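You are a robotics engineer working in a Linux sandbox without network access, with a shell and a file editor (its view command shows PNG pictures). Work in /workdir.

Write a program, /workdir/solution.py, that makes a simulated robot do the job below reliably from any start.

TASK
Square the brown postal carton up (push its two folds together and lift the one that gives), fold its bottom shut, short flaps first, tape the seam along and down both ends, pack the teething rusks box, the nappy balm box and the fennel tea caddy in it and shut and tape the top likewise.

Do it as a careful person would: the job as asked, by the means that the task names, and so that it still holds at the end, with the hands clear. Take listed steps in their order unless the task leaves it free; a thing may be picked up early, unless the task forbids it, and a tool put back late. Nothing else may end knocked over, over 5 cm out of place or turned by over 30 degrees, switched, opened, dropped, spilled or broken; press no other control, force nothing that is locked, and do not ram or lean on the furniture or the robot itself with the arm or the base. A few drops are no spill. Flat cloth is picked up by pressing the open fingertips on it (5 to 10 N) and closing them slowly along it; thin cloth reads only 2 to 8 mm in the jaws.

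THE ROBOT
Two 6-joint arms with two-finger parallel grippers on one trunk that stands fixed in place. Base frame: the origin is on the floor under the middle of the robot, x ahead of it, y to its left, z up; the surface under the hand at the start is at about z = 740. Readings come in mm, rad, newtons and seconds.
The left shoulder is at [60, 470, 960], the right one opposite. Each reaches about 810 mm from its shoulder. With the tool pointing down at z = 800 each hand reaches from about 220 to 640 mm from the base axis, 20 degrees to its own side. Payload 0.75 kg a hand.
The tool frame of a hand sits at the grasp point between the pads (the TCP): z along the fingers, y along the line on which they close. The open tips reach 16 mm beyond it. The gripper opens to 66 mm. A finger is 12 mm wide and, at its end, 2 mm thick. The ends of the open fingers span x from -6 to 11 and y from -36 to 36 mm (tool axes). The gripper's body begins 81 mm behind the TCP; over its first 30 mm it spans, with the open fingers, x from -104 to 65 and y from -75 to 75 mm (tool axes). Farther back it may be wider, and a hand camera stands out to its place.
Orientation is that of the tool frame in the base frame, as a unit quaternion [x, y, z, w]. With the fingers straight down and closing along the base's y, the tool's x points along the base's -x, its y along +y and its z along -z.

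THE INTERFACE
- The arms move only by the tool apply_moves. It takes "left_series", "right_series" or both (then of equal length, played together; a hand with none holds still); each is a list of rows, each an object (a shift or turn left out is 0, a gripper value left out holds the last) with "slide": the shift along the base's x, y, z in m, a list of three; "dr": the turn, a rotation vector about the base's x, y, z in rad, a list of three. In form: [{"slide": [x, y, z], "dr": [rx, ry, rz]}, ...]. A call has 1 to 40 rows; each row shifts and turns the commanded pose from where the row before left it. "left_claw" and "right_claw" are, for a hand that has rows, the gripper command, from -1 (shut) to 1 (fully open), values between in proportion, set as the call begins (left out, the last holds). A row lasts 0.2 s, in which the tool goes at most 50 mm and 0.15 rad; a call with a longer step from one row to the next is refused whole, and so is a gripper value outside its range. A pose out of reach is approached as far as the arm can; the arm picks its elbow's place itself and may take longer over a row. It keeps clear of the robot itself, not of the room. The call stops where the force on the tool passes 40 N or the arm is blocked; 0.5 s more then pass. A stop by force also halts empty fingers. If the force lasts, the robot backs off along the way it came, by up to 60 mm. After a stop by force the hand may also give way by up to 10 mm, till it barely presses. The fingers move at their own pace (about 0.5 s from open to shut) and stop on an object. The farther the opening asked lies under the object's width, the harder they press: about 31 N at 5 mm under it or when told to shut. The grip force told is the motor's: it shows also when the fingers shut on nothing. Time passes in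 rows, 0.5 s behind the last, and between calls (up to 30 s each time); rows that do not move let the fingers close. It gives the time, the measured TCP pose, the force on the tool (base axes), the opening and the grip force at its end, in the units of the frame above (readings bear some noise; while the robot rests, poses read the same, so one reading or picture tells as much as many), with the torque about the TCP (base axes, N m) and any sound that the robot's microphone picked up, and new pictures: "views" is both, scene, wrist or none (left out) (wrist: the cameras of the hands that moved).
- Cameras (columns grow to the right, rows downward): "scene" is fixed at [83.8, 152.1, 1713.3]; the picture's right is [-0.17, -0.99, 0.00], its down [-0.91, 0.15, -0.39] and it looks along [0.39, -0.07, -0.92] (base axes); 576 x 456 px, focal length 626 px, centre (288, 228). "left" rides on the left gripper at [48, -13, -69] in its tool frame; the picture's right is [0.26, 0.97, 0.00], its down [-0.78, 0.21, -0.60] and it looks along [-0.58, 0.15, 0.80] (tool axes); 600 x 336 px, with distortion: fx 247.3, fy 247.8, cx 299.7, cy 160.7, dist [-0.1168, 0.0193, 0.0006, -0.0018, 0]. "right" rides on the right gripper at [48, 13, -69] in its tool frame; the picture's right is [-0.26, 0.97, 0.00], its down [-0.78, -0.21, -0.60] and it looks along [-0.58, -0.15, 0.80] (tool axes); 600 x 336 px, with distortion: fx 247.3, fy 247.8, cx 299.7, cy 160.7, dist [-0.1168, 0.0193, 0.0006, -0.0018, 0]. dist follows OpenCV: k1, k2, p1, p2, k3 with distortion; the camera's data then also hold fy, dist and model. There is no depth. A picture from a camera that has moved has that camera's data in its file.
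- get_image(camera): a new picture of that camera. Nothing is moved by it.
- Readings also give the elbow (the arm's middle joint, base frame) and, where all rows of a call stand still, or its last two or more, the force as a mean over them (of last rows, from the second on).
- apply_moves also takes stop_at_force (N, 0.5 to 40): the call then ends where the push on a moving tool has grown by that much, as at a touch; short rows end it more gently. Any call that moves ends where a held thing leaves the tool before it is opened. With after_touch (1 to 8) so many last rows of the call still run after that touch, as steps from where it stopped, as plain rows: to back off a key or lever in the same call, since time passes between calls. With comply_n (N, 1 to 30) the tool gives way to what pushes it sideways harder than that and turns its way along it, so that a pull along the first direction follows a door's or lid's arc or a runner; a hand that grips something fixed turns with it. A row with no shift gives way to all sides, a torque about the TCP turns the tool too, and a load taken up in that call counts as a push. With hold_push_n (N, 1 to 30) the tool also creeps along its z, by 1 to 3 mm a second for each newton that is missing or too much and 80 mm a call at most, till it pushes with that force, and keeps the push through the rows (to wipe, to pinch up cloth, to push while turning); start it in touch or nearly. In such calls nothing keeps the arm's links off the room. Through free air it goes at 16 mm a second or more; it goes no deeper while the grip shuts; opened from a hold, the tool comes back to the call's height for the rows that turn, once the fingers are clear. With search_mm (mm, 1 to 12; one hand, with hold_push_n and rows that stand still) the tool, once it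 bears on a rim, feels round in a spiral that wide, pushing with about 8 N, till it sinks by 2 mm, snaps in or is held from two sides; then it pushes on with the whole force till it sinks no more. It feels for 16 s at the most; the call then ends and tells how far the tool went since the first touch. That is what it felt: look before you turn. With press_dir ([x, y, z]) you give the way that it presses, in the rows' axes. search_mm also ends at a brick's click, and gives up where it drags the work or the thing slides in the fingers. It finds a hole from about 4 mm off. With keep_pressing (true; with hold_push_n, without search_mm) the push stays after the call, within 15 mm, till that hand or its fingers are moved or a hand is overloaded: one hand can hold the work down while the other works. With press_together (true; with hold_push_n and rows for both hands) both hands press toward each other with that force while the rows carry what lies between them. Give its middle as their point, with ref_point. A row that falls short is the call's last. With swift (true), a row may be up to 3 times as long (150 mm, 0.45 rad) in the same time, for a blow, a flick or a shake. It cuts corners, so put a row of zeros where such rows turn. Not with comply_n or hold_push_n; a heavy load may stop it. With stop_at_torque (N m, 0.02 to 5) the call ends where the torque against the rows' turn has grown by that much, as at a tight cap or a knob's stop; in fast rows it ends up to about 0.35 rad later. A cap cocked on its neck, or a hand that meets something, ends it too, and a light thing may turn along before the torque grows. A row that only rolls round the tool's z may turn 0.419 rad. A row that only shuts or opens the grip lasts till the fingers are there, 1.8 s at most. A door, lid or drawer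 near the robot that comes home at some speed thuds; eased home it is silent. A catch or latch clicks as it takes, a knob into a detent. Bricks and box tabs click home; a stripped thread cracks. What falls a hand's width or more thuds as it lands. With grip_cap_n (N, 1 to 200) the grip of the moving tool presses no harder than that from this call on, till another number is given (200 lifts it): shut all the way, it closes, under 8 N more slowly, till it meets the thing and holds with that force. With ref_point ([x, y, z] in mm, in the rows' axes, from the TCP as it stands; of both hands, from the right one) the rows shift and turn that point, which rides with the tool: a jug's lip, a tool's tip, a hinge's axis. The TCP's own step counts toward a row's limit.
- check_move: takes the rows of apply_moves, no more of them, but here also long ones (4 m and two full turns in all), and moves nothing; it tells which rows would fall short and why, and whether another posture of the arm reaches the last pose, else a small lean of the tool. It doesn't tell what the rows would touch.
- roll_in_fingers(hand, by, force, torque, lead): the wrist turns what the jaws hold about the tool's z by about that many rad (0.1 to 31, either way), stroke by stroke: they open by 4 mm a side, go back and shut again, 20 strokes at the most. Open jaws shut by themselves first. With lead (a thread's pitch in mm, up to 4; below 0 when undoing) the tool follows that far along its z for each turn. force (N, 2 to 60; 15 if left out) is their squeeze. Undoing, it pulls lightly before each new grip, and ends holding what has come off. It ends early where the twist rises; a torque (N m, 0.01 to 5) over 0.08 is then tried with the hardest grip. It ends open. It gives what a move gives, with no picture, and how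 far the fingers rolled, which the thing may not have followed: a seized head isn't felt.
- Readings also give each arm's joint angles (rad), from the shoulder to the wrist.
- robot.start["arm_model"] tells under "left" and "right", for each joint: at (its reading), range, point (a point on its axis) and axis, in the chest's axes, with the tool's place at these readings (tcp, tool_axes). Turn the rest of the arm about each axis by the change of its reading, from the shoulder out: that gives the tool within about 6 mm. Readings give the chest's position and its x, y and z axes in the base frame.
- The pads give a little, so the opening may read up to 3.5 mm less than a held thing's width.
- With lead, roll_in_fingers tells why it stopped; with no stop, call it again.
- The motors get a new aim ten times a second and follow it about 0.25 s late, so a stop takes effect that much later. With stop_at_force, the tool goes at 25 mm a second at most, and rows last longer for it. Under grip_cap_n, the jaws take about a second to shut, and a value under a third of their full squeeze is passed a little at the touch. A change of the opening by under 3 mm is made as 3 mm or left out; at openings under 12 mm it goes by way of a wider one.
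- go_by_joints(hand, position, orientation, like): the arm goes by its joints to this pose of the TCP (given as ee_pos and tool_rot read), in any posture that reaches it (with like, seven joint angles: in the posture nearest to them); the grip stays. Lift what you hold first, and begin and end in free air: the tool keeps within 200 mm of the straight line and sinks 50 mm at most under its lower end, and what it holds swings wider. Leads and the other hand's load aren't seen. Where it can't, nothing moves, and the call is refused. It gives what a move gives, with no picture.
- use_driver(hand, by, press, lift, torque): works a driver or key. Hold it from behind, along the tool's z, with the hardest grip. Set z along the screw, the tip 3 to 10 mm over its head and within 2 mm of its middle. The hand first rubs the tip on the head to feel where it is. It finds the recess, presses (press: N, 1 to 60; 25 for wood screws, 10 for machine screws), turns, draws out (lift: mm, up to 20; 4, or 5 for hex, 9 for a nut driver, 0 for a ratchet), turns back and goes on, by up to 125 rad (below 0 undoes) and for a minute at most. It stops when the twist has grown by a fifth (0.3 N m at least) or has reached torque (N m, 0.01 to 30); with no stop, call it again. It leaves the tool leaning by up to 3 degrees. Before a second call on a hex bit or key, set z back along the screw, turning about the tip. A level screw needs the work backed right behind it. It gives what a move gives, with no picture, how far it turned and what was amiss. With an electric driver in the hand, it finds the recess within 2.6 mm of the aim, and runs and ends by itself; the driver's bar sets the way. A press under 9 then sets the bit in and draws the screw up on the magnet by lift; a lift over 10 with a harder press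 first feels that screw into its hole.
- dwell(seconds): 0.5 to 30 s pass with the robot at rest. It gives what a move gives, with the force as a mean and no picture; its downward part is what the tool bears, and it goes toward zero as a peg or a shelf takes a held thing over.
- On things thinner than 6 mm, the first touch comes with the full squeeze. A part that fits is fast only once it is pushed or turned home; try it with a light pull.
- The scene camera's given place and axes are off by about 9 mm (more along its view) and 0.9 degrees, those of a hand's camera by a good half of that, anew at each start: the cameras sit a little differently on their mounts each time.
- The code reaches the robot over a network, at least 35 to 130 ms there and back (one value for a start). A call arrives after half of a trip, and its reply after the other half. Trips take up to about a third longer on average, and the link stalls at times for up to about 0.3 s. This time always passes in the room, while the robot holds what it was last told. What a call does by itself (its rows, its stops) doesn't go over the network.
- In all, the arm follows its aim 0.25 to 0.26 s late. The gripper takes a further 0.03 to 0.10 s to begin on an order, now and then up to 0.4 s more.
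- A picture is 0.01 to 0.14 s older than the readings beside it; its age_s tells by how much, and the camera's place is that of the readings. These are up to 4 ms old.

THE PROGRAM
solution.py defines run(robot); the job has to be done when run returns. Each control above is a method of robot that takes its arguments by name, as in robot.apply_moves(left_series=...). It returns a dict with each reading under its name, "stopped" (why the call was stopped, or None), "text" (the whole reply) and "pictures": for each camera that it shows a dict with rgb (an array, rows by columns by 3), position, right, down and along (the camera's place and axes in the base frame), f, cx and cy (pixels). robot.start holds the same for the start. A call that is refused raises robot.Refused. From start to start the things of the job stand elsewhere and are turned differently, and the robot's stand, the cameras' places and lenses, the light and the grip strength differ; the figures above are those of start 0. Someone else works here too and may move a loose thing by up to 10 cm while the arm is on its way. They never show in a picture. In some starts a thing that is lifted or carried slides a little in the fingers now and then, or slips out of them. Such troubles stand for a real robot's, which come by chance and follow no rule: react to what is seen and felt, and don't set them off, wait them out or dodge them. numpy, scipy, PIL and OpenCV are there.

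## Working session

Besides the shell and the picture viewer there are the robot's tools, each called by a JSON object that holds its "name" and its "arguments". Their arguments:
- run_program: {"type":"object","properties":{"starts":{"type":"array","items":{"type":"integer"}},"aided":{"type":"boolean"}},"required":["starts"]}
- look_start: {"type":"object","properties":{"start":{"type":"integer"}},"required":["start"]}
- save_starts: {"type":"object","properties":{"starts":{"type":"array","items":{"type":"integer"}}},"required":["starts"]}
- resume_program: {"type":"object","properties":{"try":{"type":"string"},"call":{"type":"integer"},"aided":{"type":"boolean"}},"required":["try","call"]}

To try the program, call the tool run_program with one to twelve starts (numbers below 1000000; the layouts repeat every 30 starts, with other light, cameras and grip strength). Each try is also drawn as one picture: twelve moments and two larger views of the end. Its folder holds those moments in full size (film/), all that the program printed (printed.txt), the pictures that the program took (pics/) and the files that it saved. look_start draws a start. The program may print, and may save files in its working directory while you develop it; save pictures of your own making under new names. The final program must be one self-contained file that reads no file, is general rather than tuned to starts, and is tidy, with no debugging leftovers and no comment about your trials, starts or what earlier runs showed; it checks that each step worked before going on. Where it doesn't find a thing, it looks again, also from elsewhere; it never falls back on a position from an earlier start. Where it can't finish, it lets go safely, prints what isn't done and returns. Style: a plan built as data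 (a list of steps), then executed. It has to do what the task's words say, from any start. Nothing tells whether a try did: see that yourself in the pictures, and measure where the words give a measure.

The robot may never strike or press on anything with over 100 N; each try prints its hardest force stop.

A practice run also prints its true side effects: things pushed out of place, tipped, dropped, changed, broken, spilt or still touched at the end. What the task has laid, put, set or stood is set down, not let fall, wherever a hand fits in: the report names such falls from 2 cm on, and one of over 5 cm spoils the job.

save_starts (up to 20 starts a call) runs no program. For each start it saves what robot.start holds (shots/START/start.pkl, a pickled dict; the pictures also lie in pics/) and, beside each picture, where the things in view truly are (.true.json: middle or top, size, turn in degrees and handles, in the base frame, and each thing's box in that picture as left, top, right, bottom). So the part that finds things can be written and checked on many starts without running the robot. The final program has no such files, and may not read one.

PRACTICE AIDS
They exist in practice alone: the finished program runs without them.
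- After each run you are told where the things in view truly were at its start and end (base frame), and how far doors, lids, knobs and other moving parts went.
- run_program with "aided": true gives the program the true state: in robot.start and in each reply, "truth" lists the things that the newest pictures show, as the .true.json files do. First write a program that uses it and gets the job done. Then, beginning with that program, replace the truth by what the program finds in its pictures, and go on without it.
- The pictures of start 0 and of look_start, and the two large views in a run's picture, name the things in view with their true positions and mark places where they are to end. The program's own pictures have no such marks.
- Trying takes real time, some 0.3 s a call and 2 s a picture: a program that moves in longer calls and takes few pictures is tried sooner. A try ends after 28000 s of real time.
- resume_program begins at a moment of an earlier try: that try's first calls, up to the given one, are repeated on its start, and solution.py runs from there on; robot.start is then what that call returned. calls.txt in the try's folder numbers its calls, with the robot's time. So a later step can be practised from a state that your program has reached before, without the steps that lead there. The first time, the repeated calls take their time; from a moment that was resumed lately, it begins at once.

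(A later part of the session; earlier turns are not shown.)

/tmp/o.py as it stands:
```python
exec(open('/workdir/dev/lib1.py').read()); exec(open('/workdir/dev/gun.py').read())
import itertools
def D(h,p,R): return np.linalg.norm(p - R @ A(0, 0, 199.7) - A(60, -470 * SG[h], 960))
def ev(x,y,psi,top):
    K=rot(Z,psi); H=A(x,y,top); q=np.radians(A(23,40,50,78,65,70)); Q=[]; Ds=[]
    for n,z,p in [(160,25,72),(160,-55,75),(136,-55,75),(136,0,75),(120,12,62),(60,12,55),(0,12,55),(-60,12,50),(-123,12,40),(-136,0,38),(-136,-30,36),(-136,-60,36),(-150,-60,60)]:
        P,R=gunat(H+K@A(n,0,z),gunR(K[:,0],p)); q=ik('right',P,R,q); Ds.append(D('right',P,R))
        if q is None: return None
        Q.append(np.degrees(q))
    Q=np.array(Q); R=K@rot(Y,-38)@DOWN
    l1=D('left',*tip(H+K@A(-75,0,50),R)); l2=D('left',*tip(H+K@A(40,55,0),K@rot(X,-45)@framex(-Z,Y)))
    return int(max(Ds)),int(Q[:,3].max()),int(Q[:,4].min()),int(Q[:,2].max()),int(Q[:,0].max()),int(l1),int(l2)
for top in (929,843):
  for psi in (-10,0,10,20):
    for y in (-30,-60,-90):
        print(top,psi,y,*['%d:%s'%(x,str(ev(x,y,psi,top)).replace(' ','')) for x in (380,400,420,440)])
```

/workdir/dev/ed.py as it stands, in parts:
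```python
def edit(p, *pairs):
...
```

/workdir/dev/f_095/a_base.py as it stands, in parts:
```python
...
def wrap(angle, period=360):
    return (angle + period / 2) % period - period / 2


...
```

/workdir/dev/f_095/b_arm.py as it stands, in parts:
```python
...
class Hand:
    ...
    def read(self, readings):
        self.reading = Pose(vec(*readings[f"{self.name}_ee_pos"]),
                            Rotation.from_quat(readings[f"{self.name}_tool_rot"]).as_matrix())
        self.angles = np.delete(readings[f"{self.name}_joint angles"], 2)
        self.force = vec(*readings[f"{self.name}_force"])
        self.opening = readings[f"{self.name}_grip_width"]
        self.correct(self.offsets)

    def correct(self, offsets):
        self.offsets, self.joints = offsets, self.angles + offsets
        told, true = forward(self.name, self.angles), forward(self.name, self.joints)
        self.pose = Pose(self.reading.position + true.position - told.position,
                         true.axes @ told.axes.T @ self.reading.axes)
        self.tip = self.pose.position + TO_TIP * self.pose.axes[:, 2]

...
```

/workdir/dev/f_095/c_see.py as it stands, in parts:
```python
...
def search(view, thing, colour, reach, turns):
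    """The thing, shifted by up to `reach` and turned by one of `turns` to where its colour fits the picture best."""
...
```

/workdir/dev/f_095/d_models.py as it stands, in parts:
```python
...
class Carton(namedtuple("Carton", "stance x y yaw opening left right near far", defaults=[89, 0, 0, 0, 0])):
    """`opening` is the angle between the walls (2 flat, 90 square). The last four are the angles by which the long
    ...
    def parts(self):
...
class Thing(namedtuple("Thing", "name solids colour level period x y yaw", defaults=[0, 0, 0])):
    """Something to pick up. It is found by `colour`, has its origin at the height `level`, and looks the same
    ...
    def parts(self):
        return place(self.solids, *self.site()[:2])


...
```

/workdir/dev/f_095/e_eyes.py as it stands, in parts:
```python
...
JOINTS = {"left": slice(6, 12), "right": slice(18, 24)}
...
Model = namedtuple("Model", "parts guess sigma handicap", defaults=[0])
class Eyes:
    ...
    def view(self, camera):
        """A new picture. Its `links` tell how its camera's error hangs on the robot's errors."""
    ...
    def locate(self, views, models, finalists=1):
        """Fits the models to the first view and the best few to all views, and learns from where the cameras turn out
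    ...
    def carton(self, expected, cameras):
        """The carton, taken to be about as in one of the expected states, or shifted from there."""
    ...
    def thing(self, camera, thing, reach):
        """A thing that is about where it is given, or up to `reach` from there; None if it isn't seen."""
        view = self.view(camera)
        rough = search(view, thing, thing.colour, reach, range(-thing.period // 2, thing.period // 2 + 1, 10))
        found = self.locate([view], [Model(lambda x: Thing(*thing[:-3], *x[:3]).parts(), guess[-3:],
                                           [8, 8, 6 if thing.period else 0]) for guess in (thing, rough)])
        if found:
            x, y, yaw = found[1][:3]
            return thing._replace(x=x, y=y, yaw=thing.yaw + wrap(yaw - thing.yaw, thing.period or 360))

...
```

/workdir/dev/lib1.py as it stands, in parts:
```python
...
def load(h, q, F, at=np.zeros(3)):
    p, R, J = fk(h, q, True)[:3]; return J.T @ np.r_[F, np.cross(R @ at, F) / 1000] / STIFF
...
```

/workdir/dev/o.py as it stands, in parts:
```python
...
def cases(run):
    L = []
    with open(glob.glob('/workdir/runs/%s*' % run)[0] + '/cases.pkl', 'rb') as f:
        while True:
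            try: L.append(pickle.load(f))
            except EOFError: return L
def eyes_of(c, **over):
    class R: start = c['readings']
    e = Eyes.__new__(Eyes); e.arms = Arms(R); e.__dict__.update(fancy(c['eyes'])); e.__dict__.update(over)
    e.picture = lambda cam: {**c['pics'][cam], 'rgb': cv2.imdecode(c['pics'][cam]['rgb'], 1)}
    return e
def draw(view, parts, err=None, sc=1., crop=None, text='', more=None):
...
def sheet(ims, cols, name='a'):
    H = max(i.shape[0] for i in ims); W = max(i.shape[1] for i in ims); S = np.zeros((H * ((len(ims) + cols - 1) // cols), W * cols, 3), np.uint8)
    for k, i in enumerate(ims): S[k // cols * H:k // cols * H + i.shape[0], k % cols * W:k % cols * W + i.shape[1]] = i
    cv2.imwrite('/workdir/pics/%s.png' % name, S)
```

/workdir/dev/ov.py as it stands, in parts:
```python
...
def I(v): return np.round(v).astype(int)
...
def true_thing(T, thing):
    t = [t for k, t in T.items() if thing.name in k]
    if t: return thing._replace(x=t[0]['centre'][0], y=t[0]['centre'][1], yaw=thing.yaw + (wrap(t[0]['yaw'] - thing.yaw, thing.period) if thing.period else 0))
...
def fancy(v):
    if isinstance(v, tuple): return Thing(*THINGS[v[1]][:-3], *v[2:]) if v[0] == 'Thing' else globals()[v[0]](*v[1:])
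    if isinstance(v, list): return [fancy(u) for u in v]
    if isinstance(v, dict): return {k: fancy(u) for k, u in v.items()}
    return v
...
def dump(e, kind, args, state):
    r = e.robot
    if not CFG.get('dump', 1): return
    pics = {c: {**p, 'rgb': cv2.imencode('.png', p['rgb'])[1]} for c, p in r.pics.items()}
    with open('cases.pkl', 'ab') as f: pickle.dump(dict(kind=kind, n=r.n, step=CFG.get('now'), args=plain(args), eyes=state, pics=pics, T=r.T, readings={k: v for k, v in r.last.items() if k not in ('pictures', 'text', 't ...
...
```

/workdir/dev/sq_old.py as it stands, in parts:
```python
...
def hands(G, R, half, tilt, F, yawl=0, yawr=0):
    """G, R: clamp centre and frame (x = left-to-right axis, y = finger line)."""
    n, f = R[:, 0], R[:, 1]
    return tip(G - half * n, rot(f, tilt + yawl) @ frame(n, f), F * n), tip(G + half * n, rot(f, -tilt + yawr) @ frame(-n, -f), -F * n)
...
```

```bash
cd /workdir; cat > /tmp/a.py <<'E'
exec(open('/workdir/dev/o.py').read())
import builtins
_fit=fit
def fit(*a,**k):
    r=_fit(*a,**k); F.append(r); return r
ims=[]
for c in cases('095_start99'):
    if c['kind']=='thing' and c['n'] in (151,157,453,459,463,469):
        cam,thing,reach=fancy(c['args']); e=eyes_of(c); F=[]; v=e.view(cam); r=e.thing(cam,thing,reach); t=true_thing(c['T'],thing)
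        print(c['n'],r and I(r[-3:]),[(I(f.x[:3]).tolist(),f.found.round(2).tolist(),round(f.score,1)) for f in F])
        b=max(F,key=lambda f:f.score)
        ims.append(draw(v,thing._replace(x=b.x[0],y=b.x[1],yaw=b.x[2]).parts(),b.x[3:9],text=c['n']))
for c in cases('095_start101'):
    if c['kind']=='carton' and c['n']==279:
        exp,cams=fancy(c['args']); e=eyes_of(c); F=[]; vs=[e.view(k) for k in ('scene',*cams)]
        try: e.carton(exp,cams)
        except Trouble: pass
        print([(I(f.x[:8]).tolist(),f.found.round(2).tolist(),round(f.score,1)) for f in F])
        for k,v in enumerate(vs): ims.append(draw(v,Carton('inverted',*F[-1].x[:8]).parts(),F[-1].x[8+6*k:14+6*k],text=279))
sheet(ims,3)
E
python3 /tmp/a.py
```

```text
151 None [([432, -340, 0], [0.03], np.float64(-15.8)), ([413, -503, -154], [0.4], np.float64(-7.2))]
157 [ 558 -391   22] [([558, -391, 22], [0.5], np.float64(0.5)), ([556, -391, 22], [0.54], np.float64(-1.6))]
453 None [([431, -345, -6], [0.07], np.float64(-16.5)), ([417, -500, -154], [0.38], np.float64(-8.3))]
459 [ 565 -389   22] [([565, -389, 22], [0.52], np.float64(0.5)), ([563, -389, 22], [0.55], np.float64(-1.7))]
463 None [([430, -340, 22], [0.05], np.float64(-15.0)), ([419, -501, -153], [0.38], np.float64(-8.6))]
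469 None [([565, -389, 22], [0.49], np.float64(-0.2)), ([559, -390, 22], [0.6], np.float64(-2.6))]
[([382, -70, 9, 92, 83, 71, 92, 92], [0.97], np.float64(14.0)), ([382, -70, 9, 92, 83, 71, 92, 92], [0.97], np.float64(14.0)), ([382, -69, 9, 92, 85, 72, 95, 92], [0.31], np.float64(-4.6)), ([383, -70, 9, 92, 85, 73, 97, 93], [0.72], np.float64(2.1)), ([383, -70, 9, 92, 86, 73, 95, 94], [0.97, 0.31, 0.69], np.float64(11.9))]
```

View /workdir/pics/a.png

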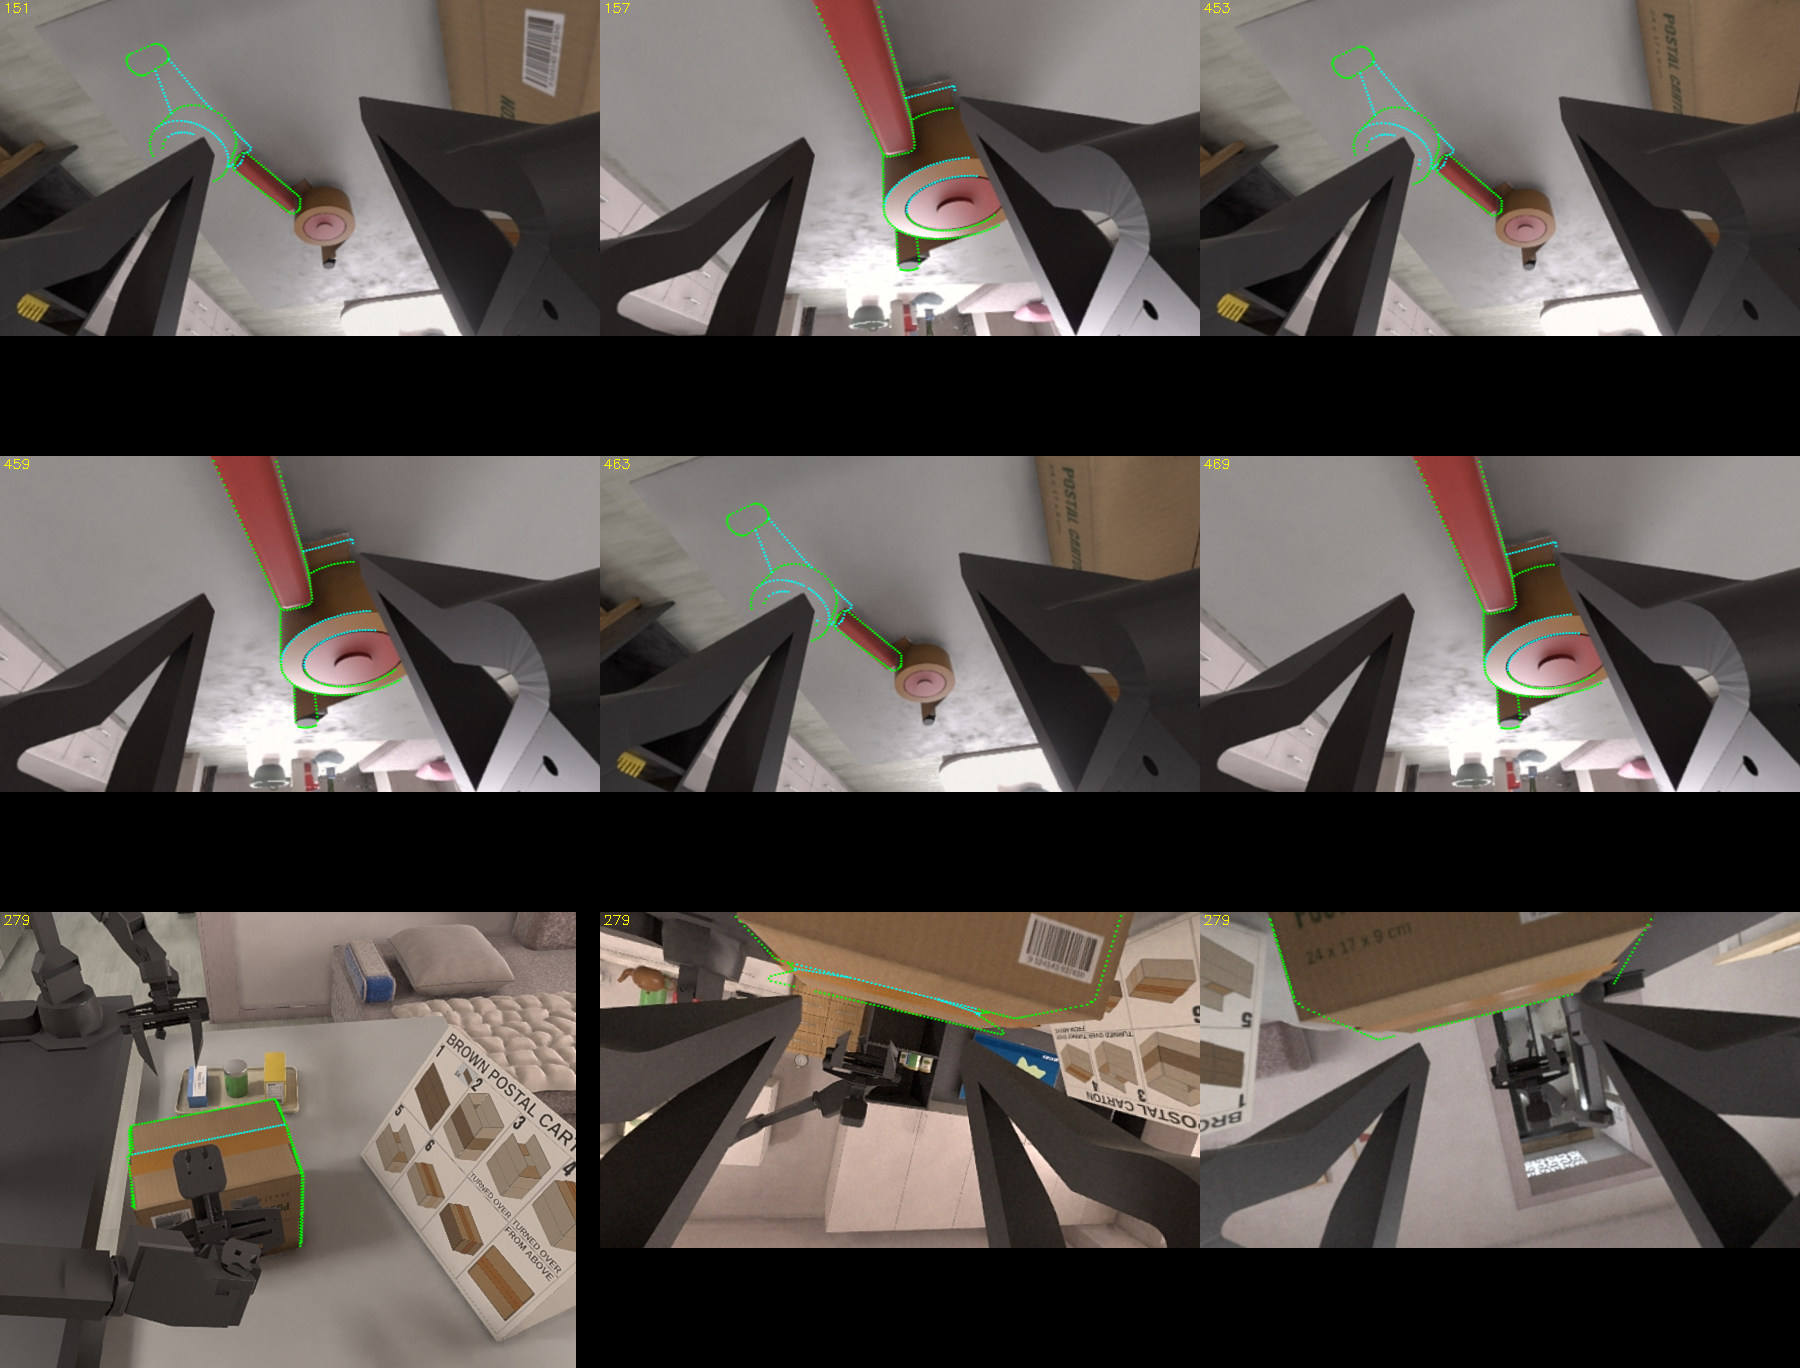

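```bash
cd /workdir; python3 - <<'E'
exec(open('dev/ed.py').read())
edit('dev/o.py',"e.__dict__.update(over)\n","e.__dict__.update(over)\n    for n, h in e.arms.hands.items(): h.correct(np.radians(e.errors[JOINTS[n]]))\n")
edit('dev/f/e_eyes.py',
'''        rough = search(view, thing, thing.colour, reach, range(-thing.period // 2, thing.period // 2 + 1, 10))
        found = self.locate([view], [Model(lambda x: Thing(*thing[:-3], *x[:3]).parts(), guess[-3:],
                                           [8, 8, 6 if thing.period else 0]) for guess in (thing, rough)])
''','''        turns = np.array_split(range(-thing.period // 2, thing.period // 2 + 1, 10), 1 + thing.period // 180)
        guesses = [thing, *(search(view, thing, thing.colour, reach, some) for some in turns)]
        found = self.locate([view], [Model(lambda x: Thing(*thing[:-3], *x[:3]).parts(), guess[-3:],
                                           [8, 8, 6 if thing.period else 0]) for guess in guesses])
''')
E
cat > /tmp/a.py <<'E'
exec(open('/workdir/dev/o.py').read())
_fit=fit
def fit(*a,**k):
    r=_fit(*a,**k); F.append(r); return r
rows=[]
for d in sorted(glob.glob('/workdir/runs/09[015]_start*'))[int(sys.argv[1])::2]:
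    for c in cases(d.split('/')[-1]):
        if c['kind']!='thing': continue
        cam,thing,reach=fancy(c['args']); e=eyes_of(c); F=[]; r=e.thing(cam,thing,reach); t=true_thing(c['T'],thing)
        if not t: continue
        b=max(F,key=lambda f:f.score)
        for f in F:
            er=np.hypot(f.x[0]-t.x,f.x[1]-t.y); ea=abs(wrap(f.x[2]-t.yaw,thing.period)) if thing.period else 0
            rows.append((d[-7:],c['n'],thing.name[:5],reach,f is b,er,ea,f.found[0],f.score))
pickle.dump(rows,open('/tmp/th%s.pkl'%sys.argv[1],'wb'))
E
export OMP_NUM_THREADS=1 OPENBLAS_NUM_THREADS=1; (python3 /tmp/a.py 0 & python3 /tmp/a.py 1; wait); cat > /tmp/b.py <<'E'
import pickle,numpy as np
R=sum((pickle.load(open('/tmp/th%d.pkl'%k,'rb')) for k in (0,1)),[])
for name in sorted({r[2] for r in R}):
  for far in (True,False):
    A=[r for r in R if r[2]==name and (r[3]>100)==far]
    good=[r for r in A if r[4] and r[5]<18 and r[6]<8]; bad=[r for r in A if r[5]>25 or r[6]>15]
    q=lambda L,k,p:np.percentile([r[k] for r in L],p).round(2) if L else None
    print(name,'far' if far else 'near',len(good),'good found',q(good,7,[0,2,10,50]),'score',q(good,8,[0,2,10,50]),'| bad',len(bad),q(bad,7,[50,90,98,100]),q(bad,8,[50,90,98,100]))
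    for r in A:
        if r[4] and (r not in good or r[7]<.55): print('    ',r[:2],np.round(r[5:],2))
E
python3 /tmp/b.py
```

```text
fenne far 30 good found [0.83 0.83 0.83 0.88] score [2.06 2.26 2.7  3.94] | bad 28 [0.   0.08 0.14 0.17] [-4.62 -3.98 -3.84 -3.83]
fenne near 60 good found [0.43 0.56 0.65 0.79] score [2.14 2.3  2.68 3.54] | bad 0 None None
     ('start97', 357) [4.98 0.   0.43 2.95]
nappy far 36 good found [0.59 0.72 0.92 1.  ] score [4.48 4.49 5.3  8.4 ] | bad 40 [0.   0.17 0.42 0.44] [-6.67 -4.21 -2.5  -1.88]
nappy near 72 good found [0.85 0.91 1.   1.  ] score [ 5.25  5.86  9.47 11.66] | bad 5 [0.29 0.66 0.86 0.9 ] [-8.22  0.76  3.89  4.67]
tape  far 63 good found [0.67 0.68 0.72 0.87] score [ 4.67  4.73  4.96 11.14] | bad 185 [0.48 0.72 0.8  0.82] [-2.02  4.3   6.17  7.22]
tape  near 120 good found [0.46 0.6  0.63 0.74] score [-0.12  1.96  5.12  8.51] | bad 246 [0.1  0.42 0.48 0.52] [-17.38  -4.93  -2.05  -0.61]
     ('start99', 459) [ 7.18  0.31  0.46 -0.12]
teeth far 29 good found [0.81 0.82 0.88 1.  ] score [2.98 3.09 3.62 5.5 ] | bad 32 [0.04 0.15 0.18 0.19] [-7.5  -5.87 -3.95 -2.94]
     ('start74', 310) [19.48  0.08  1.    7.25]
     ('tart102', 326) [18.91  0.89  1.    6.12]
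teeth near 60 good found [0.87 0.9  0.94 1.  ] score [ 6.57  7.24  8.04 10.9 ] | bad 0 None None
```

```bash
cd /workdir && wc -l dev/f/*.py && cat dev/f/g_carton.py
```

```text
   94 dev/f/a_base.py
  280 dev/f/b_arm.py
  312 dev/f/c_see.py
  107 dev/f/d_models.py
  143 dev/f/e_eyes.py
  583 dev/f/g_carton.py
  278 dev/f/h_things.py
   65 dev/f/i_plan.py
 1862 total
# ---------------------------------------------------------------- the job's state

CLEAR = {"left": Pose(vec(280, 300, 1000), DOWN), "right": Pose(vec(300, -380, 1000), DOWN)}

Carried = namedtuple("Carried", "hand put_back")


class Job:
    def __init__(self, robot):
        self.arms = Arms(robot)
        self.eyes = Eyes(robot, self.arms)
        self.carton = Carton("lying", 400, 30, -90, 2)
        self.mishaps = Trouble, robot.Refused
        self.attempt, self.might_be = 0, []
        self.carried = self.gun_place = self.gun_slip = None
        self.brought = set()

    def look(self, *expected, cameras=()):
        self.carton = self.eyes.carton(expected or [self.carton], cameras)
        return self.carton

    def stays(self, *expected, cameras=()):
        """Looks whether the carton is still where it was."""
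        before = self.carton
        return self.look(*expected, cameras=cameras).is_near(*before[1:4], 15, 6)

    def approach(self, move, site=Carton.site, **paths):
        """Brings the hands up to the carton and looks from there, anew if it has moved."""
        for _ in range(3):
            move(site(self.carton), **paths)
            if self.stays(cameras=HANDS):
                return site(self.carton)
        raise Trouble("the carton doesn't stay put")

    def stand_clear(self):
        self.arms.swing(**CLEAR)

    def take_stock(self):
        """After a mishap the carton may rest another way, and its walls and flaps may stand at any angle."""
        def variants(carton):
            if carton.stance == "lying":
                return [carton._replace(opening=angle) for angle in (2, 15, 30, 50, 70, 88)]
            return [carton._replace(left=angle, right=angle) for angle in (-25, 0, 20, 50, 88)]

        self.arms.grip(left=OPEN, right=OPEN)
        self.arms.swing(**both(lambda side: Pose(vec(360, 240 * side - 50, 1060), axes_zx(-Z, side * Y))))
        others = [variant for carton in (self.carton, *self.might_be) for variant in variants(carton)]
        carton = self.look(self.carton, *others, cameras=HANDS)
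        for flap in Carton._fields[-4:] if carton.stance != "lying" else ():
            others = [carton._replace(**{flap: angle}) for angle in (-15, 20, 55, 90)]
            carton = self.look(carton, *others, cameras=HANDS)

    def put_back(self):
        """Returns what is still in the fingers to where it came from."""
        for _ in range(3):
            self.arms.wait(1)
            if self.carried and self.arms.hands[self.carried.hand].opening > 10:
                with suppress(*self.mishaps):
                    self.carried.put_back()
        self.carried = None

    def let_go(self):
        """Eases off, draws the fingers back and takes the hands away."""
        hands = self.arms.hands
        self.arms.left.holds = self.arms.right.holds = False
        self.arms.right.load = Load()
        self.arms.go(speed=4, **{name: hand.goal._replace(force=ZERO) for name, hand in hands.items()})
        self.arms.grip(**{name: max(hand.opening, 40) for name, hand in hands.items()})
        backed = {name: moved(hand.goal, 10 * Z - 40 * hand.goal.axes[:, 2]) for name, hand in hands.items()}
        self.arms.fly(speed=12, **{name: [pose, in_reach(name, moved(pose, max(0, 1090 - pose.position[2]) * Z), 200)]
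                                   for name, pose in backed.items()})


def survey(job):
    """Finds the flat carton. The hands' cameras then view it two ways, which shows how cameras and joints sit."""
    job.stand_clear()
    job.eyes.calibrate()
    job.look()
    job.approach(job.arms.fly, **both(lambda side: Pose(vec(85 - 225 * side, -10, 270), axes_zx(-Z, -side * X))))
    job.approach(job.arms.fly, **both(lambda side: Pose(vec(85 - 155 * side, -130, 240), rot(Z, 90) @ DOWN)))


# ---------------------------------------------------------------- squaring up

FLAT_PLACE, SQUARING_PLACE = (315, 20, -90), (410, -60, -90)


def drag_into_reach(job):
    """Draws the flat carton clear of the other things, with the fingertips pressed on it."""
    arms, depth = job.arms, dict.fromkeys(HANDS, 0)

    def press(side, above=0, force=0):
        height = (9.7 + depth["left"] if side > 0 else 13.7 + depth["right"]) + above
        return tip_at(vec(85 - 135 * side, -28, height), axes_zx(-Z, -Y), -force * Z)

    if job.carton.opening > 12 or job.carton.is_near(*FLAT_PLACE, 20, 6):
        return
    arms.grip(left=0, right=0)
    site = job.approach(arms.fly, **both(press, [70]))
    arms.fly(site, **both(press, [20]))
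    depth = arms.touch(site, **both(press))
    goal = Carton("lying", *FLAT_PLACE, 2)
    frames = [between(site, goal.site(), t) for t in np.linspace(0, 1, 6)]
    arms.go(speed=10, rest=2, **carried(both(press, [0, 8]), frames))
    arms.go(goal.site(), 4, **both(press, [0], [15]))
    arms.fly(goal.site(), **both(press, [90]))
    check(job.look(goal).is_near(*FLAT_PLACE, 35, 10), "the flat carton didn't come along")


def carried(grips, frames):
    return {name: [within(frame, grip[-1]) for frame in frames] for name, grip in grips.items()}


def slanted(side, tilt):
    """Fingers that point down and toward the lying carton's middle, and close along its length."""
    return axes_zx(side * sind(tilt) * X - cosd(tilt) * Z, -Y)


class Squaring:
    """The left fingers stand on the table as a stop for the one fold; the right ones push the other fold toward it
    and lift it along its arc."""

    def __init__(self, job):
        self.job, self.arms = job, job.arms
        self.stop, self.fold = vec(-135, -15, 1.9), vec(292, -15, 0.75)
        self.site, self.opening = job.carton.site(), 2

    def tip(self, hand):
        return self.site.axes.T @ (hand.tip - self.site.position)

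    def arc(self, opening):
        return self.fold + 170 * vec(cosd(opening) - 1, 0, sind(opening) - sind(2))

    def backstop(self, force=0, tilt=22, above=0):
        push = max(force / 2, force - 6) * X - min(force, 13) * (above == 0) * Z
        return tip_at(self.stop + above * Z, slanted(1, tilt), push)

    def push(self, opening, force, tilt, below=0):
        toward_stop = -unit(vec(240 + 170 * cosd(opening), 0, 170 * sind(opening)))
        return tip_at(self.arc(opening) - below * Z, slanted(-1, tilt), force * toward_stop)

    def astride(self, opening, above=0, down=0):
        """Open fingers on both sides of the lifted fold; pushing it down drives it on along its arc."""
        axes = slanted(-1, 90 - opening / 2)
        point = self.arc(opening) + (1.5 + above) * Z + axes[:, 2] * (14 * cosd(opening / 2) - 3.5) / sind(opening / 2)
        return tip_at(point, axes, -(2.2 + down * cosd(opening)) / sind(opening) * (down > 0) * X - down * Z)

    def span(self):
        return np.linalg.norm(self.arms.left.tip - self.arms.right.tip)

    def take_hold(self, lift):
        """Feels for the table, then pushes the right fold, just above its crease, until the left one meets the stop."""
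        arms, right = self.arms, self.arms.right

        def beside(side, above):
            return tip_at((self.stop if side > 0 else self.fold + 12 * X) + above * Z, slanted(side, 22))

        def poke(along, force=0):
            return tip_at(self.arc(self.opening) + along * X - (self.opening > 6) * 2 * Z, slanted(-1, 22), -force * X)

        def miss():
            return self.site.axes.T @ right.miss()

        arms.grip(left=6, right=0)
        site = self.site = self.job.approach(arms.fly, **both(beside, [90 + 100 * sind(self.job.carton.opening)]))
        self.opening = self.job.carton.opening if self.job.carton.opening > 6 else 2
        feelers = ["left", "right"] if self.opening < 12 else ["left"]
        arms.fly(site, 15, **{name: beside(HANDS[name], 20) for name in feelers})
        arms.touch(site, **{name: beside(HANDS[name], 0) for name in feelers})
        self.stop, self.fold[2] = self.tip(arms.left), self.tip(arms.hands[feelers[-1]])[2] + lift
        arms.go(site, 6, left=self.backstop()._replace(force=-8 * Z), right=poke(14))
        for _ in range(4):
            arms.go(site, 2, right=[poke(12), poke(6)])
            right.trim(1, Z)
            if abs(miss()[2]) < 0.8:
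                break
        for along in range(-2, -50, -4):
            arms.go(site, 2, right=poke(along))
            if miss()[0] > 3.5:
                break
            right.trim(0.6, Z)
        check(miss()[0] > 3.5, "the fingers missed the fold")
        self.fold[0] += along + miss()[0]
        arms.go(site, 2, left=self.backstop(9), right=poke(0, 6))

    def prise_open(self):
        """Lifts the fold a little and pushes ever harder until the walls part, which brings the folds closer."""
        arms, span = self.arms, self.span()

        def lift(opening, force):
            return self.push(self.opening + opening, 0, 28)._replace(force=-force * X)

        if self.opening < 12:
            arms.go(self.site, 5, left=[self.backstop(10), self.backstop(12)], right=[lift(8, 7), lift(8, 13)])
            for force in (12, 16, 20, 24):
                arms.go(self.site, 5, rest=2, left=self.backstop(force), right=lift(18, force))
                if self.span() < span - 3:
                    break
        stages = ((24, 6), (35, 4))
        arms.go(self.site, 6, left=[self.backstop(force) for _, force in stages],
                right=[self.push(max(opening, self.opening + 18), force, 28) for opening, force in stages])
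        check(self.span() < span - 9, "the fold didn't give")

    def seen_at(self, opening):
        return Carton("lying", *within(self.site, Pose(at_height(self.fold - 290 * X, 0) + 15 * Y, DOWN)).position[:2],
                      heading(self.site.axes[:, 0]), opening)

    def push_square(self):
        """Carries the half-open carton to where there is room, and bends it well past square, as it springs back."""
        arms, site, least = self.arms, self.site, min(self.opening + 18, 80)

        def push(opening, *how):
            return self.push(max(opening, least), *how)

        arms.go(site, 6, left=self.backstop(3), right=[push(48, 3, 30, 1), push(60, 3, 30, 2)])
        arms.go(site, 2, left=self.backstop(2, above=5))
        site = self.site = Carton("lying", *SQUARING_PLACE).site()
        arms.go(site, 6, left=[self.backstop(4, 22, 7), self.backstop(3, 30, 7), self.backstop(3, 40, 7)],
                right=[push(60, 4, 30, 2), push(72, 3, 38, 3), push(80, 3, 45, 3)])
        arms.go(site, right=self.push(80, 0, 45, 3)._replace(force=-2 * X))
        arms.grip(right=28)
        above = arms.touch(site, right=self.astride(80)._replace(force=-2 * X))["right"]
        arms.go(site, 3, right=[self.astride(80, above, 10), self.astride(84, above, 11)])
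        arms.go(site, 5, rest=0, right=[self.astride(88, above, 11), self.astride(94, above, 10)],
                left=[moved(self.backstop(0, 40, 12), -15 * X), moved(self.backstop(0, 42, 40), -35 * X)])
        arms.fly(site, 25, left=moved(self.backstop(0, 45, 200), -160 * X))
        over = ((100, 9), (107, 8), (114, 7), (120, 6), (126, 5), (132, 5))
        arms.go(site, 6, rest=2, right=[self.astride(opening, above, down) for opening, down in over])
        arms.wait(30)
        arms.wait(30)
        back = ((125, 3), (115, 3), (105, 3), (97, 3), (90, 2), (80, 0))
        arms.go(site, 6, right=[self.astride(opening, above, down) for opening, down in back])
        arms.fly(site, 8, right=moved(self.astride(80, above), 25 * X + 40 * Z))


def square_up(job):
    if job.carton.opening > 76:
        return
    squaring = Squaring(job)
    job.might_be = [Carton("lying", *SQUARING_PLACE)]
    squaring.take_hold((9, 8, 10)[job.attempt % 3])
    squaring.prise_open()
    squaring.push_square()
    check(job.look(squaring.seen_at(86), squaring.seen_at(50)).opening > 76, "the carton sprang back")


# ---------------------------------------------------------------- moving the squared carton

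INVERTED_PLACE, BOTTOM_TAPING_PLACE = (345, -18, 90), (385, -70, 11)
PACKING_PLACE, SHUTTING_PLACE, TOP_TAPING_PLACE = (378, 45, 0), (358, -55, -25), (385, -70, 13)


def tumble(job, grips, start, end, axis, heights, over):
    """Lifts the carton, rolls it by a quarter about an axis of the frame it is held by, and lowers it. `heights` are
    that frame's before and after, and `end` gives its place and axes but for the roll; it stops `over` that."""
    frames = []
    for t in np.linspace(0, 1, 11):
        position, axes, _ = between(start, end, t)
        height = TABLE + heights[0] * cosd(90 * t) + heights[1] * sind(90 * t) + 18
        frames.append(Pose(at_height(position, height), axes @ rot(axis, 90 * t)))
    job.arms.go(speed=11, turn=0.06, **carried(grips, frames))
    down = moved(frames[-1], (over - 18) * Z)
    job.arms.go(down, 4, **grips)
    return down


def check_pinch(job):
    check(all(0.3 < hand.opening < 6 for hand in job.arms.hands.values()), "a hand missed its flap")


def stand_up(job):
    """Takes the lying carton by its short bottom flaps and stands it on its top flaps."""
    arms = job.arms

    def site(carton):
        return moved(carton.frame(), 58 * cosd(carton.opening) * carton.frame().axes[:, 0])

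    def pinch(side, back=0, above=0):
        axes = rot(X, -10) @ axes_zy(Y, -X)
        return Pose(vec(-122 * side, -119, 58 + above) - back * axes[:, 2], axes)

    if job.carton.stance == "inverted":
        return
    job.might_be = [Carton("inverted", *INVERTED_PLACE)]
    arms.grip(left=43, right=43)
    arms.fly(site(job.carton), **both(pinch, [60, 120]))
    frame = job.approach(arms.fly, site, **both(pinch, [60, 10]))
    check(job.carton.opening > 76, "the carton isn't square")
    arms.fly(frame, 10, **both(pinch, [45]))
    arms.go(frame, 8, **both(pinch))
    arms.grip(left=0, right=0)
    check_pinch(job)
    frame = tumble(job, both(pinch), frame, Pose(vec(345, -20, 0), rot(Z, -90)), -X, (88.5, 136.5), 3)
    arms.grip(left=40, right=40)
    arms.go(frame, 15, **both(pinch, [28]))
    arms.swing(left=Pose(vec(300, 300, 1060), DOWN), right=Pose(vec(300, -330, 1060), DOWN))
    job.look(*job.might_be)


# Where along the seam each hand pinches its long flap, and how it is held, so that both wrists stay within range.
ACROSS = {1: (0, rot(Y, 15) @ axes_zx(-Z, X)), -1: (-30, rot(Y, -52) @ axes_zx(-Z, -X))}
TURNING = {1: (0, rot(Y, 3) @ DOWN), -1: (-25, rot(Y, -45) @ DOWN)}
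ALONG = {1: (0, DOWN), -1: (0, DOWN)}
BY_THE_ENDS = {1: (45, DOWN), -1: (45, DOWN)}


def long_pinch(holds, reach=66):
    def pinch(side, angle, back=0, force=0):
        along, axes = holds[side]
        flap = rot(X, side * (angle[side] if isinstance(angle, dict) else angle))
        point = vec(along, side * WIDE, LONG_WALL - SHORT_WALL) + flap @ (reach * Z - back * axes[:, 2])
        return tip_at(point, flap @ axes, -force * Z)
    return pinch


def long_angles(carton):
    return {1: np.clip(carton.left, -30, 20), -1: np.clip(carton.right, -30, 20)}


def take_long_flaps(job, pinch):
    arms = job.arms
    site = job.approach(arms.fly, **both(pinch, (long_angles(job.carton), 55)))
    arms.fly(site, 10, **both(pinch, [long_angles(job.carton)]))
    arms.grip(left=0, right=0)
    check_pinch(job)
    return site


def bend_out(job, site, pinch, angle, force):
    """Bends both pinched long flaps outward by this angle, eases them back to where they will rest, and lets go."""
    arms, rest = job.arms, -0.57 * (angle - 10)
    arms.go(site, 10, 0.06, 3, **both(pinch, *[(a, 0, force) for a in np.linspace(0, -angle, 6)]))
    arms.go(site, 10, 0.06, **both(pinch, *[[a] for a in np.linspace(-angle, rest, 4)]))
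    arms.grip(left=40, right=40)
    arms.fly(site, 20, **both(pinch, (rest, 60)))
    return rest


def spread_long_flaps(job, holds=ACROSS, angle=34, force=4):
    """Makes room for the hands between the long flaps."""
    arms, pinch = job.arms, long_pinch(holds)
    angles = long_angles(job.carton)
    if job.attempt and max(angles.values()) < -0.3 * angle:
        return
    arms.grip(left=40, right=40)
    arms.fly(job.carton.site(), **both(pinch, (angles, 110)))
    site = take_long_flaps(job, pinch)
    rest = bend_out(job, site, pinch, angle, force)
    arms.fly(site, 20, **both(pinch, (0, 120)))
    carton = job.look(job.carton._replace(left=rest, right=rest))
    check(max(carton.left, carton.right) < -4, "the long flaps didn't stay spread")


def slide(job, x, y, yaw, slack=1):
    """Slides the standing carton to this place by its long flaps, and again if it ends up too far off."""
    arms = job.arms
    for _ in range(3):
        if job.carton.is_near(x, y, yaw, 9 * slack, 4 * slack):
            return
        holds = ALONG if job.carton.yaw < 50 else TURNING if yaw < 50 else ACROSS
        pinch, angles = long_pinch(holds), long_angles(job.carton)
        arms.grip(left=40, right=40)
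        arms.swing(job.carton.site(), **both(pinch, (angles, 90 if holds is ALONG else 62)))
        site, angles = take_long_flaps(job, pinch), long_angles(job.carton)
        goal = job.carton._replace(x=x, y=y, yaw=yaw)
        job.might_be = [goal, goal._replace(yaw=(job.carton.yaw + yaw) / 2)]
        frames = [between(site, goal.site(), t) for t in np.linspace(0, 1, 10)]
        arms.go(speed=11, turn=0.08, rest=2, **carried(both(pinch, [angles]), frames))
        arms.grip(left=40, right=40)
        arms.fly(goal.site(), 20, **both(pinch, (angles, 70 if holds is ALONG else 50)))
        job.look(goal)
    check(job.carton.is_near(x, y, yaw, 15 * slack, 6 * slack), "the carton didn't slide into place")


def tip_over(job):
    """Clamps the inverted carton between the hands and rolls it onto its far end."""
    arms = job.arms

    def site(carton):
        return within(carton.site(), Pose(vec(-25, 0, -SHORT_WALL), np.eye(3)))

    def clamp(side, half, force=0, above=0, tilt=0):
        return tip_at(vec(0, side * half, above), rot(X, side * (tilt - 90)) @ axes_zx(-Z, side * Y), -side * force * Y)

    if job.carton.stance == "on end":
        return
    job.might_be = [Carton("on end", 412, -20, 0)]
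    arms.swing(site(job.carton), **both(clamp, (170, 0, 170, 40)))
    arms.grip(left=63, right=63)
    frame = job.approach(arms.fly, site, **both(clamp, (150, 0, 100, 30)))
    arms.fly(frame, **both(clamp, (115, 0, 20, 15), [105]))
    arms.go(frame, 4, **both(clamp, [88.5], (88.5, 10)))
    frame = tumble(job, both(clamp, (88.5, 10)), frame, Pose(vec(410, -20, 0), np.eye(3)), Y, (136.5, 148.5), -3)
    arms.go(moved(frame, 3 * Z), 4, **both(clamp, [88.5], [110]))
    arms.fly(moved(frame, 63 * Z), **both(clamp, [140]))
    job.look(*job.might_be)


def set_upright(job):
    """Takes the carton by its long top flaps, sets it on its bottom and spreads those flaps."""
    arms, pinch = job.arms, long_pinch(BY_THE_ENDS, 60)

    def site(carton):
        return moved(carton.site(), -SHORT_WALL * carton.site().axes[:, 2])

    def hold(side, back=0, above=0, out=0):
        return moved(pinch(side, 0, back), vec(above, side * out, SHORT_WALL))

    if job.carton.stance == "upright":
        return spread_long_flaps(job, ALONG, 52, 0)
    job.might_be = [Carton("upright", *PACKING_PLACE)]
    arms.swing(**both(lambda side: Pose(vec(300, 260 * side - 20, 1000), rot(Y, -45) @ DOWN)))
    arms.grip(left=43, right=43)
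    arms.fly(site(job.carton), **both(hold, (70, 30, 60)))
    frame = job.approach(arms.fly, site, **both(hold, (60, 10)))
    arms.fly(frame, 10, **both(hold, [45]))
    arms.go(frame, 8, **both(hold))
    arms.grip(left=0, right=0)
    check_pinch(job)
    frame = tumble(job, both(hold), frame, Pose(vec(372, 45, 0), rot(Y, -90)), Y, (123.5, 52.25), -5)
    frame = moved(frame, SHORT_WALL * Z)
    rest = bend_out(job, frame, pinch, 52, 0)
    arms.fly(frame, 20, **both(lambda side: moved(pinch(side, rest, 110), 40 * side * Y)))
    job.look(job.might_be[0]._replace(left=rest, right=rest))


# ---------------------------------------------------------------- folding the flaps

def on_flap(outward, hinge, radius, angle, axes, off, force):
    """Fingertips `off` the outer face of a flap that is folded in by this angle, `radius` from its hinge."""
    normal = outward * cosd(angle) + Z * sind(angle)
    return tip_at(hinge + radius * (Z * cosd(angle) - outward * sind(angle)) + off * normal, axes, -force * normal)


def on_short_flap(end, angle, off, force, tilt, roll=0):
    axes = rot(X, roll) @ rot(Y, end * tilt) @ axes_zx(-Z, -end * X)
    off += 2 + 6 * abs(cosd(angle + tilt))
    return on_flap(end * X, end * LONG * X, np.interp(angle, [90, 150], [66, 60]), angle, axes, off, force)


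def on_long_flap(side, angle, off=0, force=0):
    tilt = np.interp(angle, [-25, 40, 90], [58, 42, 35])
    axes = rot(X, -side * tilt) @ axes_zx(-Z, -side * Y)
    off += 2 + 6 * abs(cosd(angle + tilt))
    return on_flap(side * Y, vec(20, side * WIDE, 3.5), np.interp(angle, [40, 90], [68, 56]), angle, axes, off, force)


def beside(side, along=20, out=170, above=130):
    return tip_at(vec(along, side * out, above), rot(X, -side * 40) @ axes_zx(-Z, -side * Y))


def short_fold(*angles):
    return [(angle, 0, min(angle / 25, 4)) for angle in angles]


OVERBEND, EASE_BACK = short_fold(105, 120, 130, 140, 155), [[angle] for angle in (140, 125, 110, 95, 80)]


def fold_bottom_short_flaps(job):
    """Bends both short flaps far into the empty carton, so that they spring back no farther than level."""
    arms = job.arms

    def push(side, angle, off=0, force=0):
        return on_short_flap(side, angle, off, force, np.interp(angle, [0, 70, 100, 150], [40, 30, 22, 0]))

    def above(side):
        return tip_at(vec(150 * side, 0, 150), rot(Y, 30 * side) @ axes_zx(-Z, -side * X))

    def on_the_way(side):
        return tip_at(vec(190 * side, 0, 190), rot(Y, 20 * side) @ axes_zx(-Z, Y))

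    arms.fly(job.carton.site(), **both(on_the_way))
    arms.grip(left=59, right=59)
    site = job.approach(arms.fly, **both(above))
    arms.fly(site, 15, **both(push, (0, 30), (0, 12)))
    arms.go(site, 6, **both(push, *short_fold(0, 15, 30, 45, 60, 75, 90), *OVERBEND))
    arms.wait(15)
    arms.go(site, 8, **both(push, *EASE_BACK))
    arms.fly(site, **both(above))
    carton = job.look(job.carton._replace(near=100, far=100), cameras=HANDS)
    check(min(carton.near, carton.far) > 84, "the short flaps sprang back")


def fold_top_short_flaps(job):
    """Bends the far flap well in, over the empty half, and the near one, over the goods, until it is level."""
    arms = job.arms

    def push(side, angle, off=0, force=0):
        if side > 0:
            return on_short_flap(-1, angle, off, force, np.interp(angle, [0, 70, 100], [40, 30, 25]))
        tilt = np.interp(angle, [0, 70, 100, 150], [25, 15, 10, -5])
        return on_short_flap(1, angle, off, force, tilt, np.interp(angle, [0, 30, 60], [30, 15, 0]))

    def above(side, angle, off, height):
        pose = push(side, angle, off)
        return tip_at(at_height(pose.position + TO_TIP * pose.axes[:, 2], height), pose.axes)

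    arms.grip(left=50, right=50)
    site = job.approach(arms.swing, **both(above, (0, 30, 140)))
    arms.fly(site, 15, **both(push, (0, 30), (0, 12)))
    arms.go(site, 6, **both(push, *short_fold(0, 15, 30, 45, 60, 75, 92)))
    arms.go(site, 6, right=both(push, *OVERBEND)["right"])
    arms.wait(15)
    arms.go(site, 8, left=[push(1, angle) for angle in (85, 75, 65, 55, 45)], right=both(push, *EASE_BACK)["right"])
    arms.fly(site, left=above(1, 30, 0, 130), right=above(-1, 50, 0, 130))
    carton = job.look(*(job.carton._replace(near=55, far=far) for far in (98, 78, 58)), cameras=HANDS)
    check(carton.far > 84, "the far flap sprang back")


def long_fold(first):
    angles = (first, 0, 15, 30, 45, 60, 75, 90)
    return [(angle, 0, np.interp(angle, [first, 30, 90], [0, 3, 8.5])) for angle in angles]


def check_pressed(*hands):
    for hand in hands:
        check(np.linalg.norm(hand.miss()) < 11, f"the {hand.name} long flap doesn't go down")


def fold_bottom_long_flaps(job):
    arms = job.arms
    arms.grip(left=59, right=59)
    site = job.approach(arms.swing if job.attempt else arms.fly, **both(beside))
    arms.fly(site, 15, **both(on_long_flap, (-15, 35), (-15, 12)))
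    arms.go(site, 6, **both(on_long_flap, *long_fold(-15)))
    check_pressed(arms.left, arms.right)


def fold_top_long_flaps(job):
    """The left hand keeps the near flap level until the right long flap lies on it."""
    arms = job.arms

    def on_near_flap(angle, off=0, force=0):
        axes = rot(Y, -np.interp(angle, [0, 60, 90], [30, 20, 10])) @ rot(Z, -15) @ axes_zx(-Z, -Y)
        return on_flap(-X, vec(-LONG, 35, 0), np.interp(angle, [0, 90], [66, 55]), angle, axes, off + 4, force)

    def fold(name):
        arms.fly(site, 15, **{name: both(on_long_flap, (-23, 35), (-23, 12))[name]})
        arms.go(site, 6, **{name: both(on_long_flap, *long_fold(-23))[name]})
        check_pressed(arms.hands[name])

    if job.carton.near > 80:
        arms.grip(left=59, right=59)
        site = job.approach(arms.swing, **both(beside, (20, 180)))
        fold("right")
        return fold("left")
    arms.grip(left=0, right=59)
    site = job.approach(arms.swing, left=on_near_flap(50, 75), right=beside(-1, out=180))
    arms.go(site, 8, rest=2, left=[on_near_flap(*stage) for stage in ((50, 15), (60, 0, 2), (75, 0, 3), (92, 0, 4))])
    fold("right")
    arms.fly(site, 15, left=[on_near_flap(90, 10), on_near_flap(90, 115)._replace(axes=on_near_flap(40).axes)])
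    arms.fly(site, left=beside(1, out=180))
    arms.grip(left=59)
    fold("left")


HOLDING = rot(Z, -25) @ rot(Y, -38) @ DOWN


def hold_shut(job):
    """The left hand takes over both long flaps, one finger on each, near the seam's near end."""
    arms, site = job.arms, job.carton.site()

    def across_seam(angle, off=0, force=0):
        return moved(on_flap(Y, vec(-70, WIDE - 30, 7.2), 57, angle, HOLDING, 1.75, force), off * Z)

    arms.wait(5)
    arms.go(site, 8, rest=0, left=[on_long_flap(1, angle) for angle in (80, 65, 50, 35)])
    arms.fly(site, left=[beside(1, 0, 120, 120), tip_at(vec(-70, 90, 120), rot(Z, -25) @ rot(Y, -20) @ DOWN),
                         across_seam(45, 45)])
    arms.grip(left=OPEN)
    arms.fly(site, 10, left=across_seam(45, 12))
    stages = ((50, 1), (60, 3), (75, 6), (90, 10), (90, 14))
    arms.go(site, 5, rest=2, left=[across_seam(angle, 0, force) for angle, force in stages])
    arms.go(site, 5, rest=0, right=on_long_flap(-1, 90))
    arms.fly(site, 20, right=[on_long_flap(-1, 90, 25), beside(-1, above=120)])
    arms.swing(right=CLEAR["right"])
    angles = (90, 90), (90, 52), (52, 52), (-10, -10)
    states = [job.carton._replace(left=left, right=right, near=92, far=92) for left, right in angles]
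    check(job.stays(*states), "the carton got pushed aside")
    check(min(job.carton.left, job.carton.right) > 70, "a long flap got away")
```

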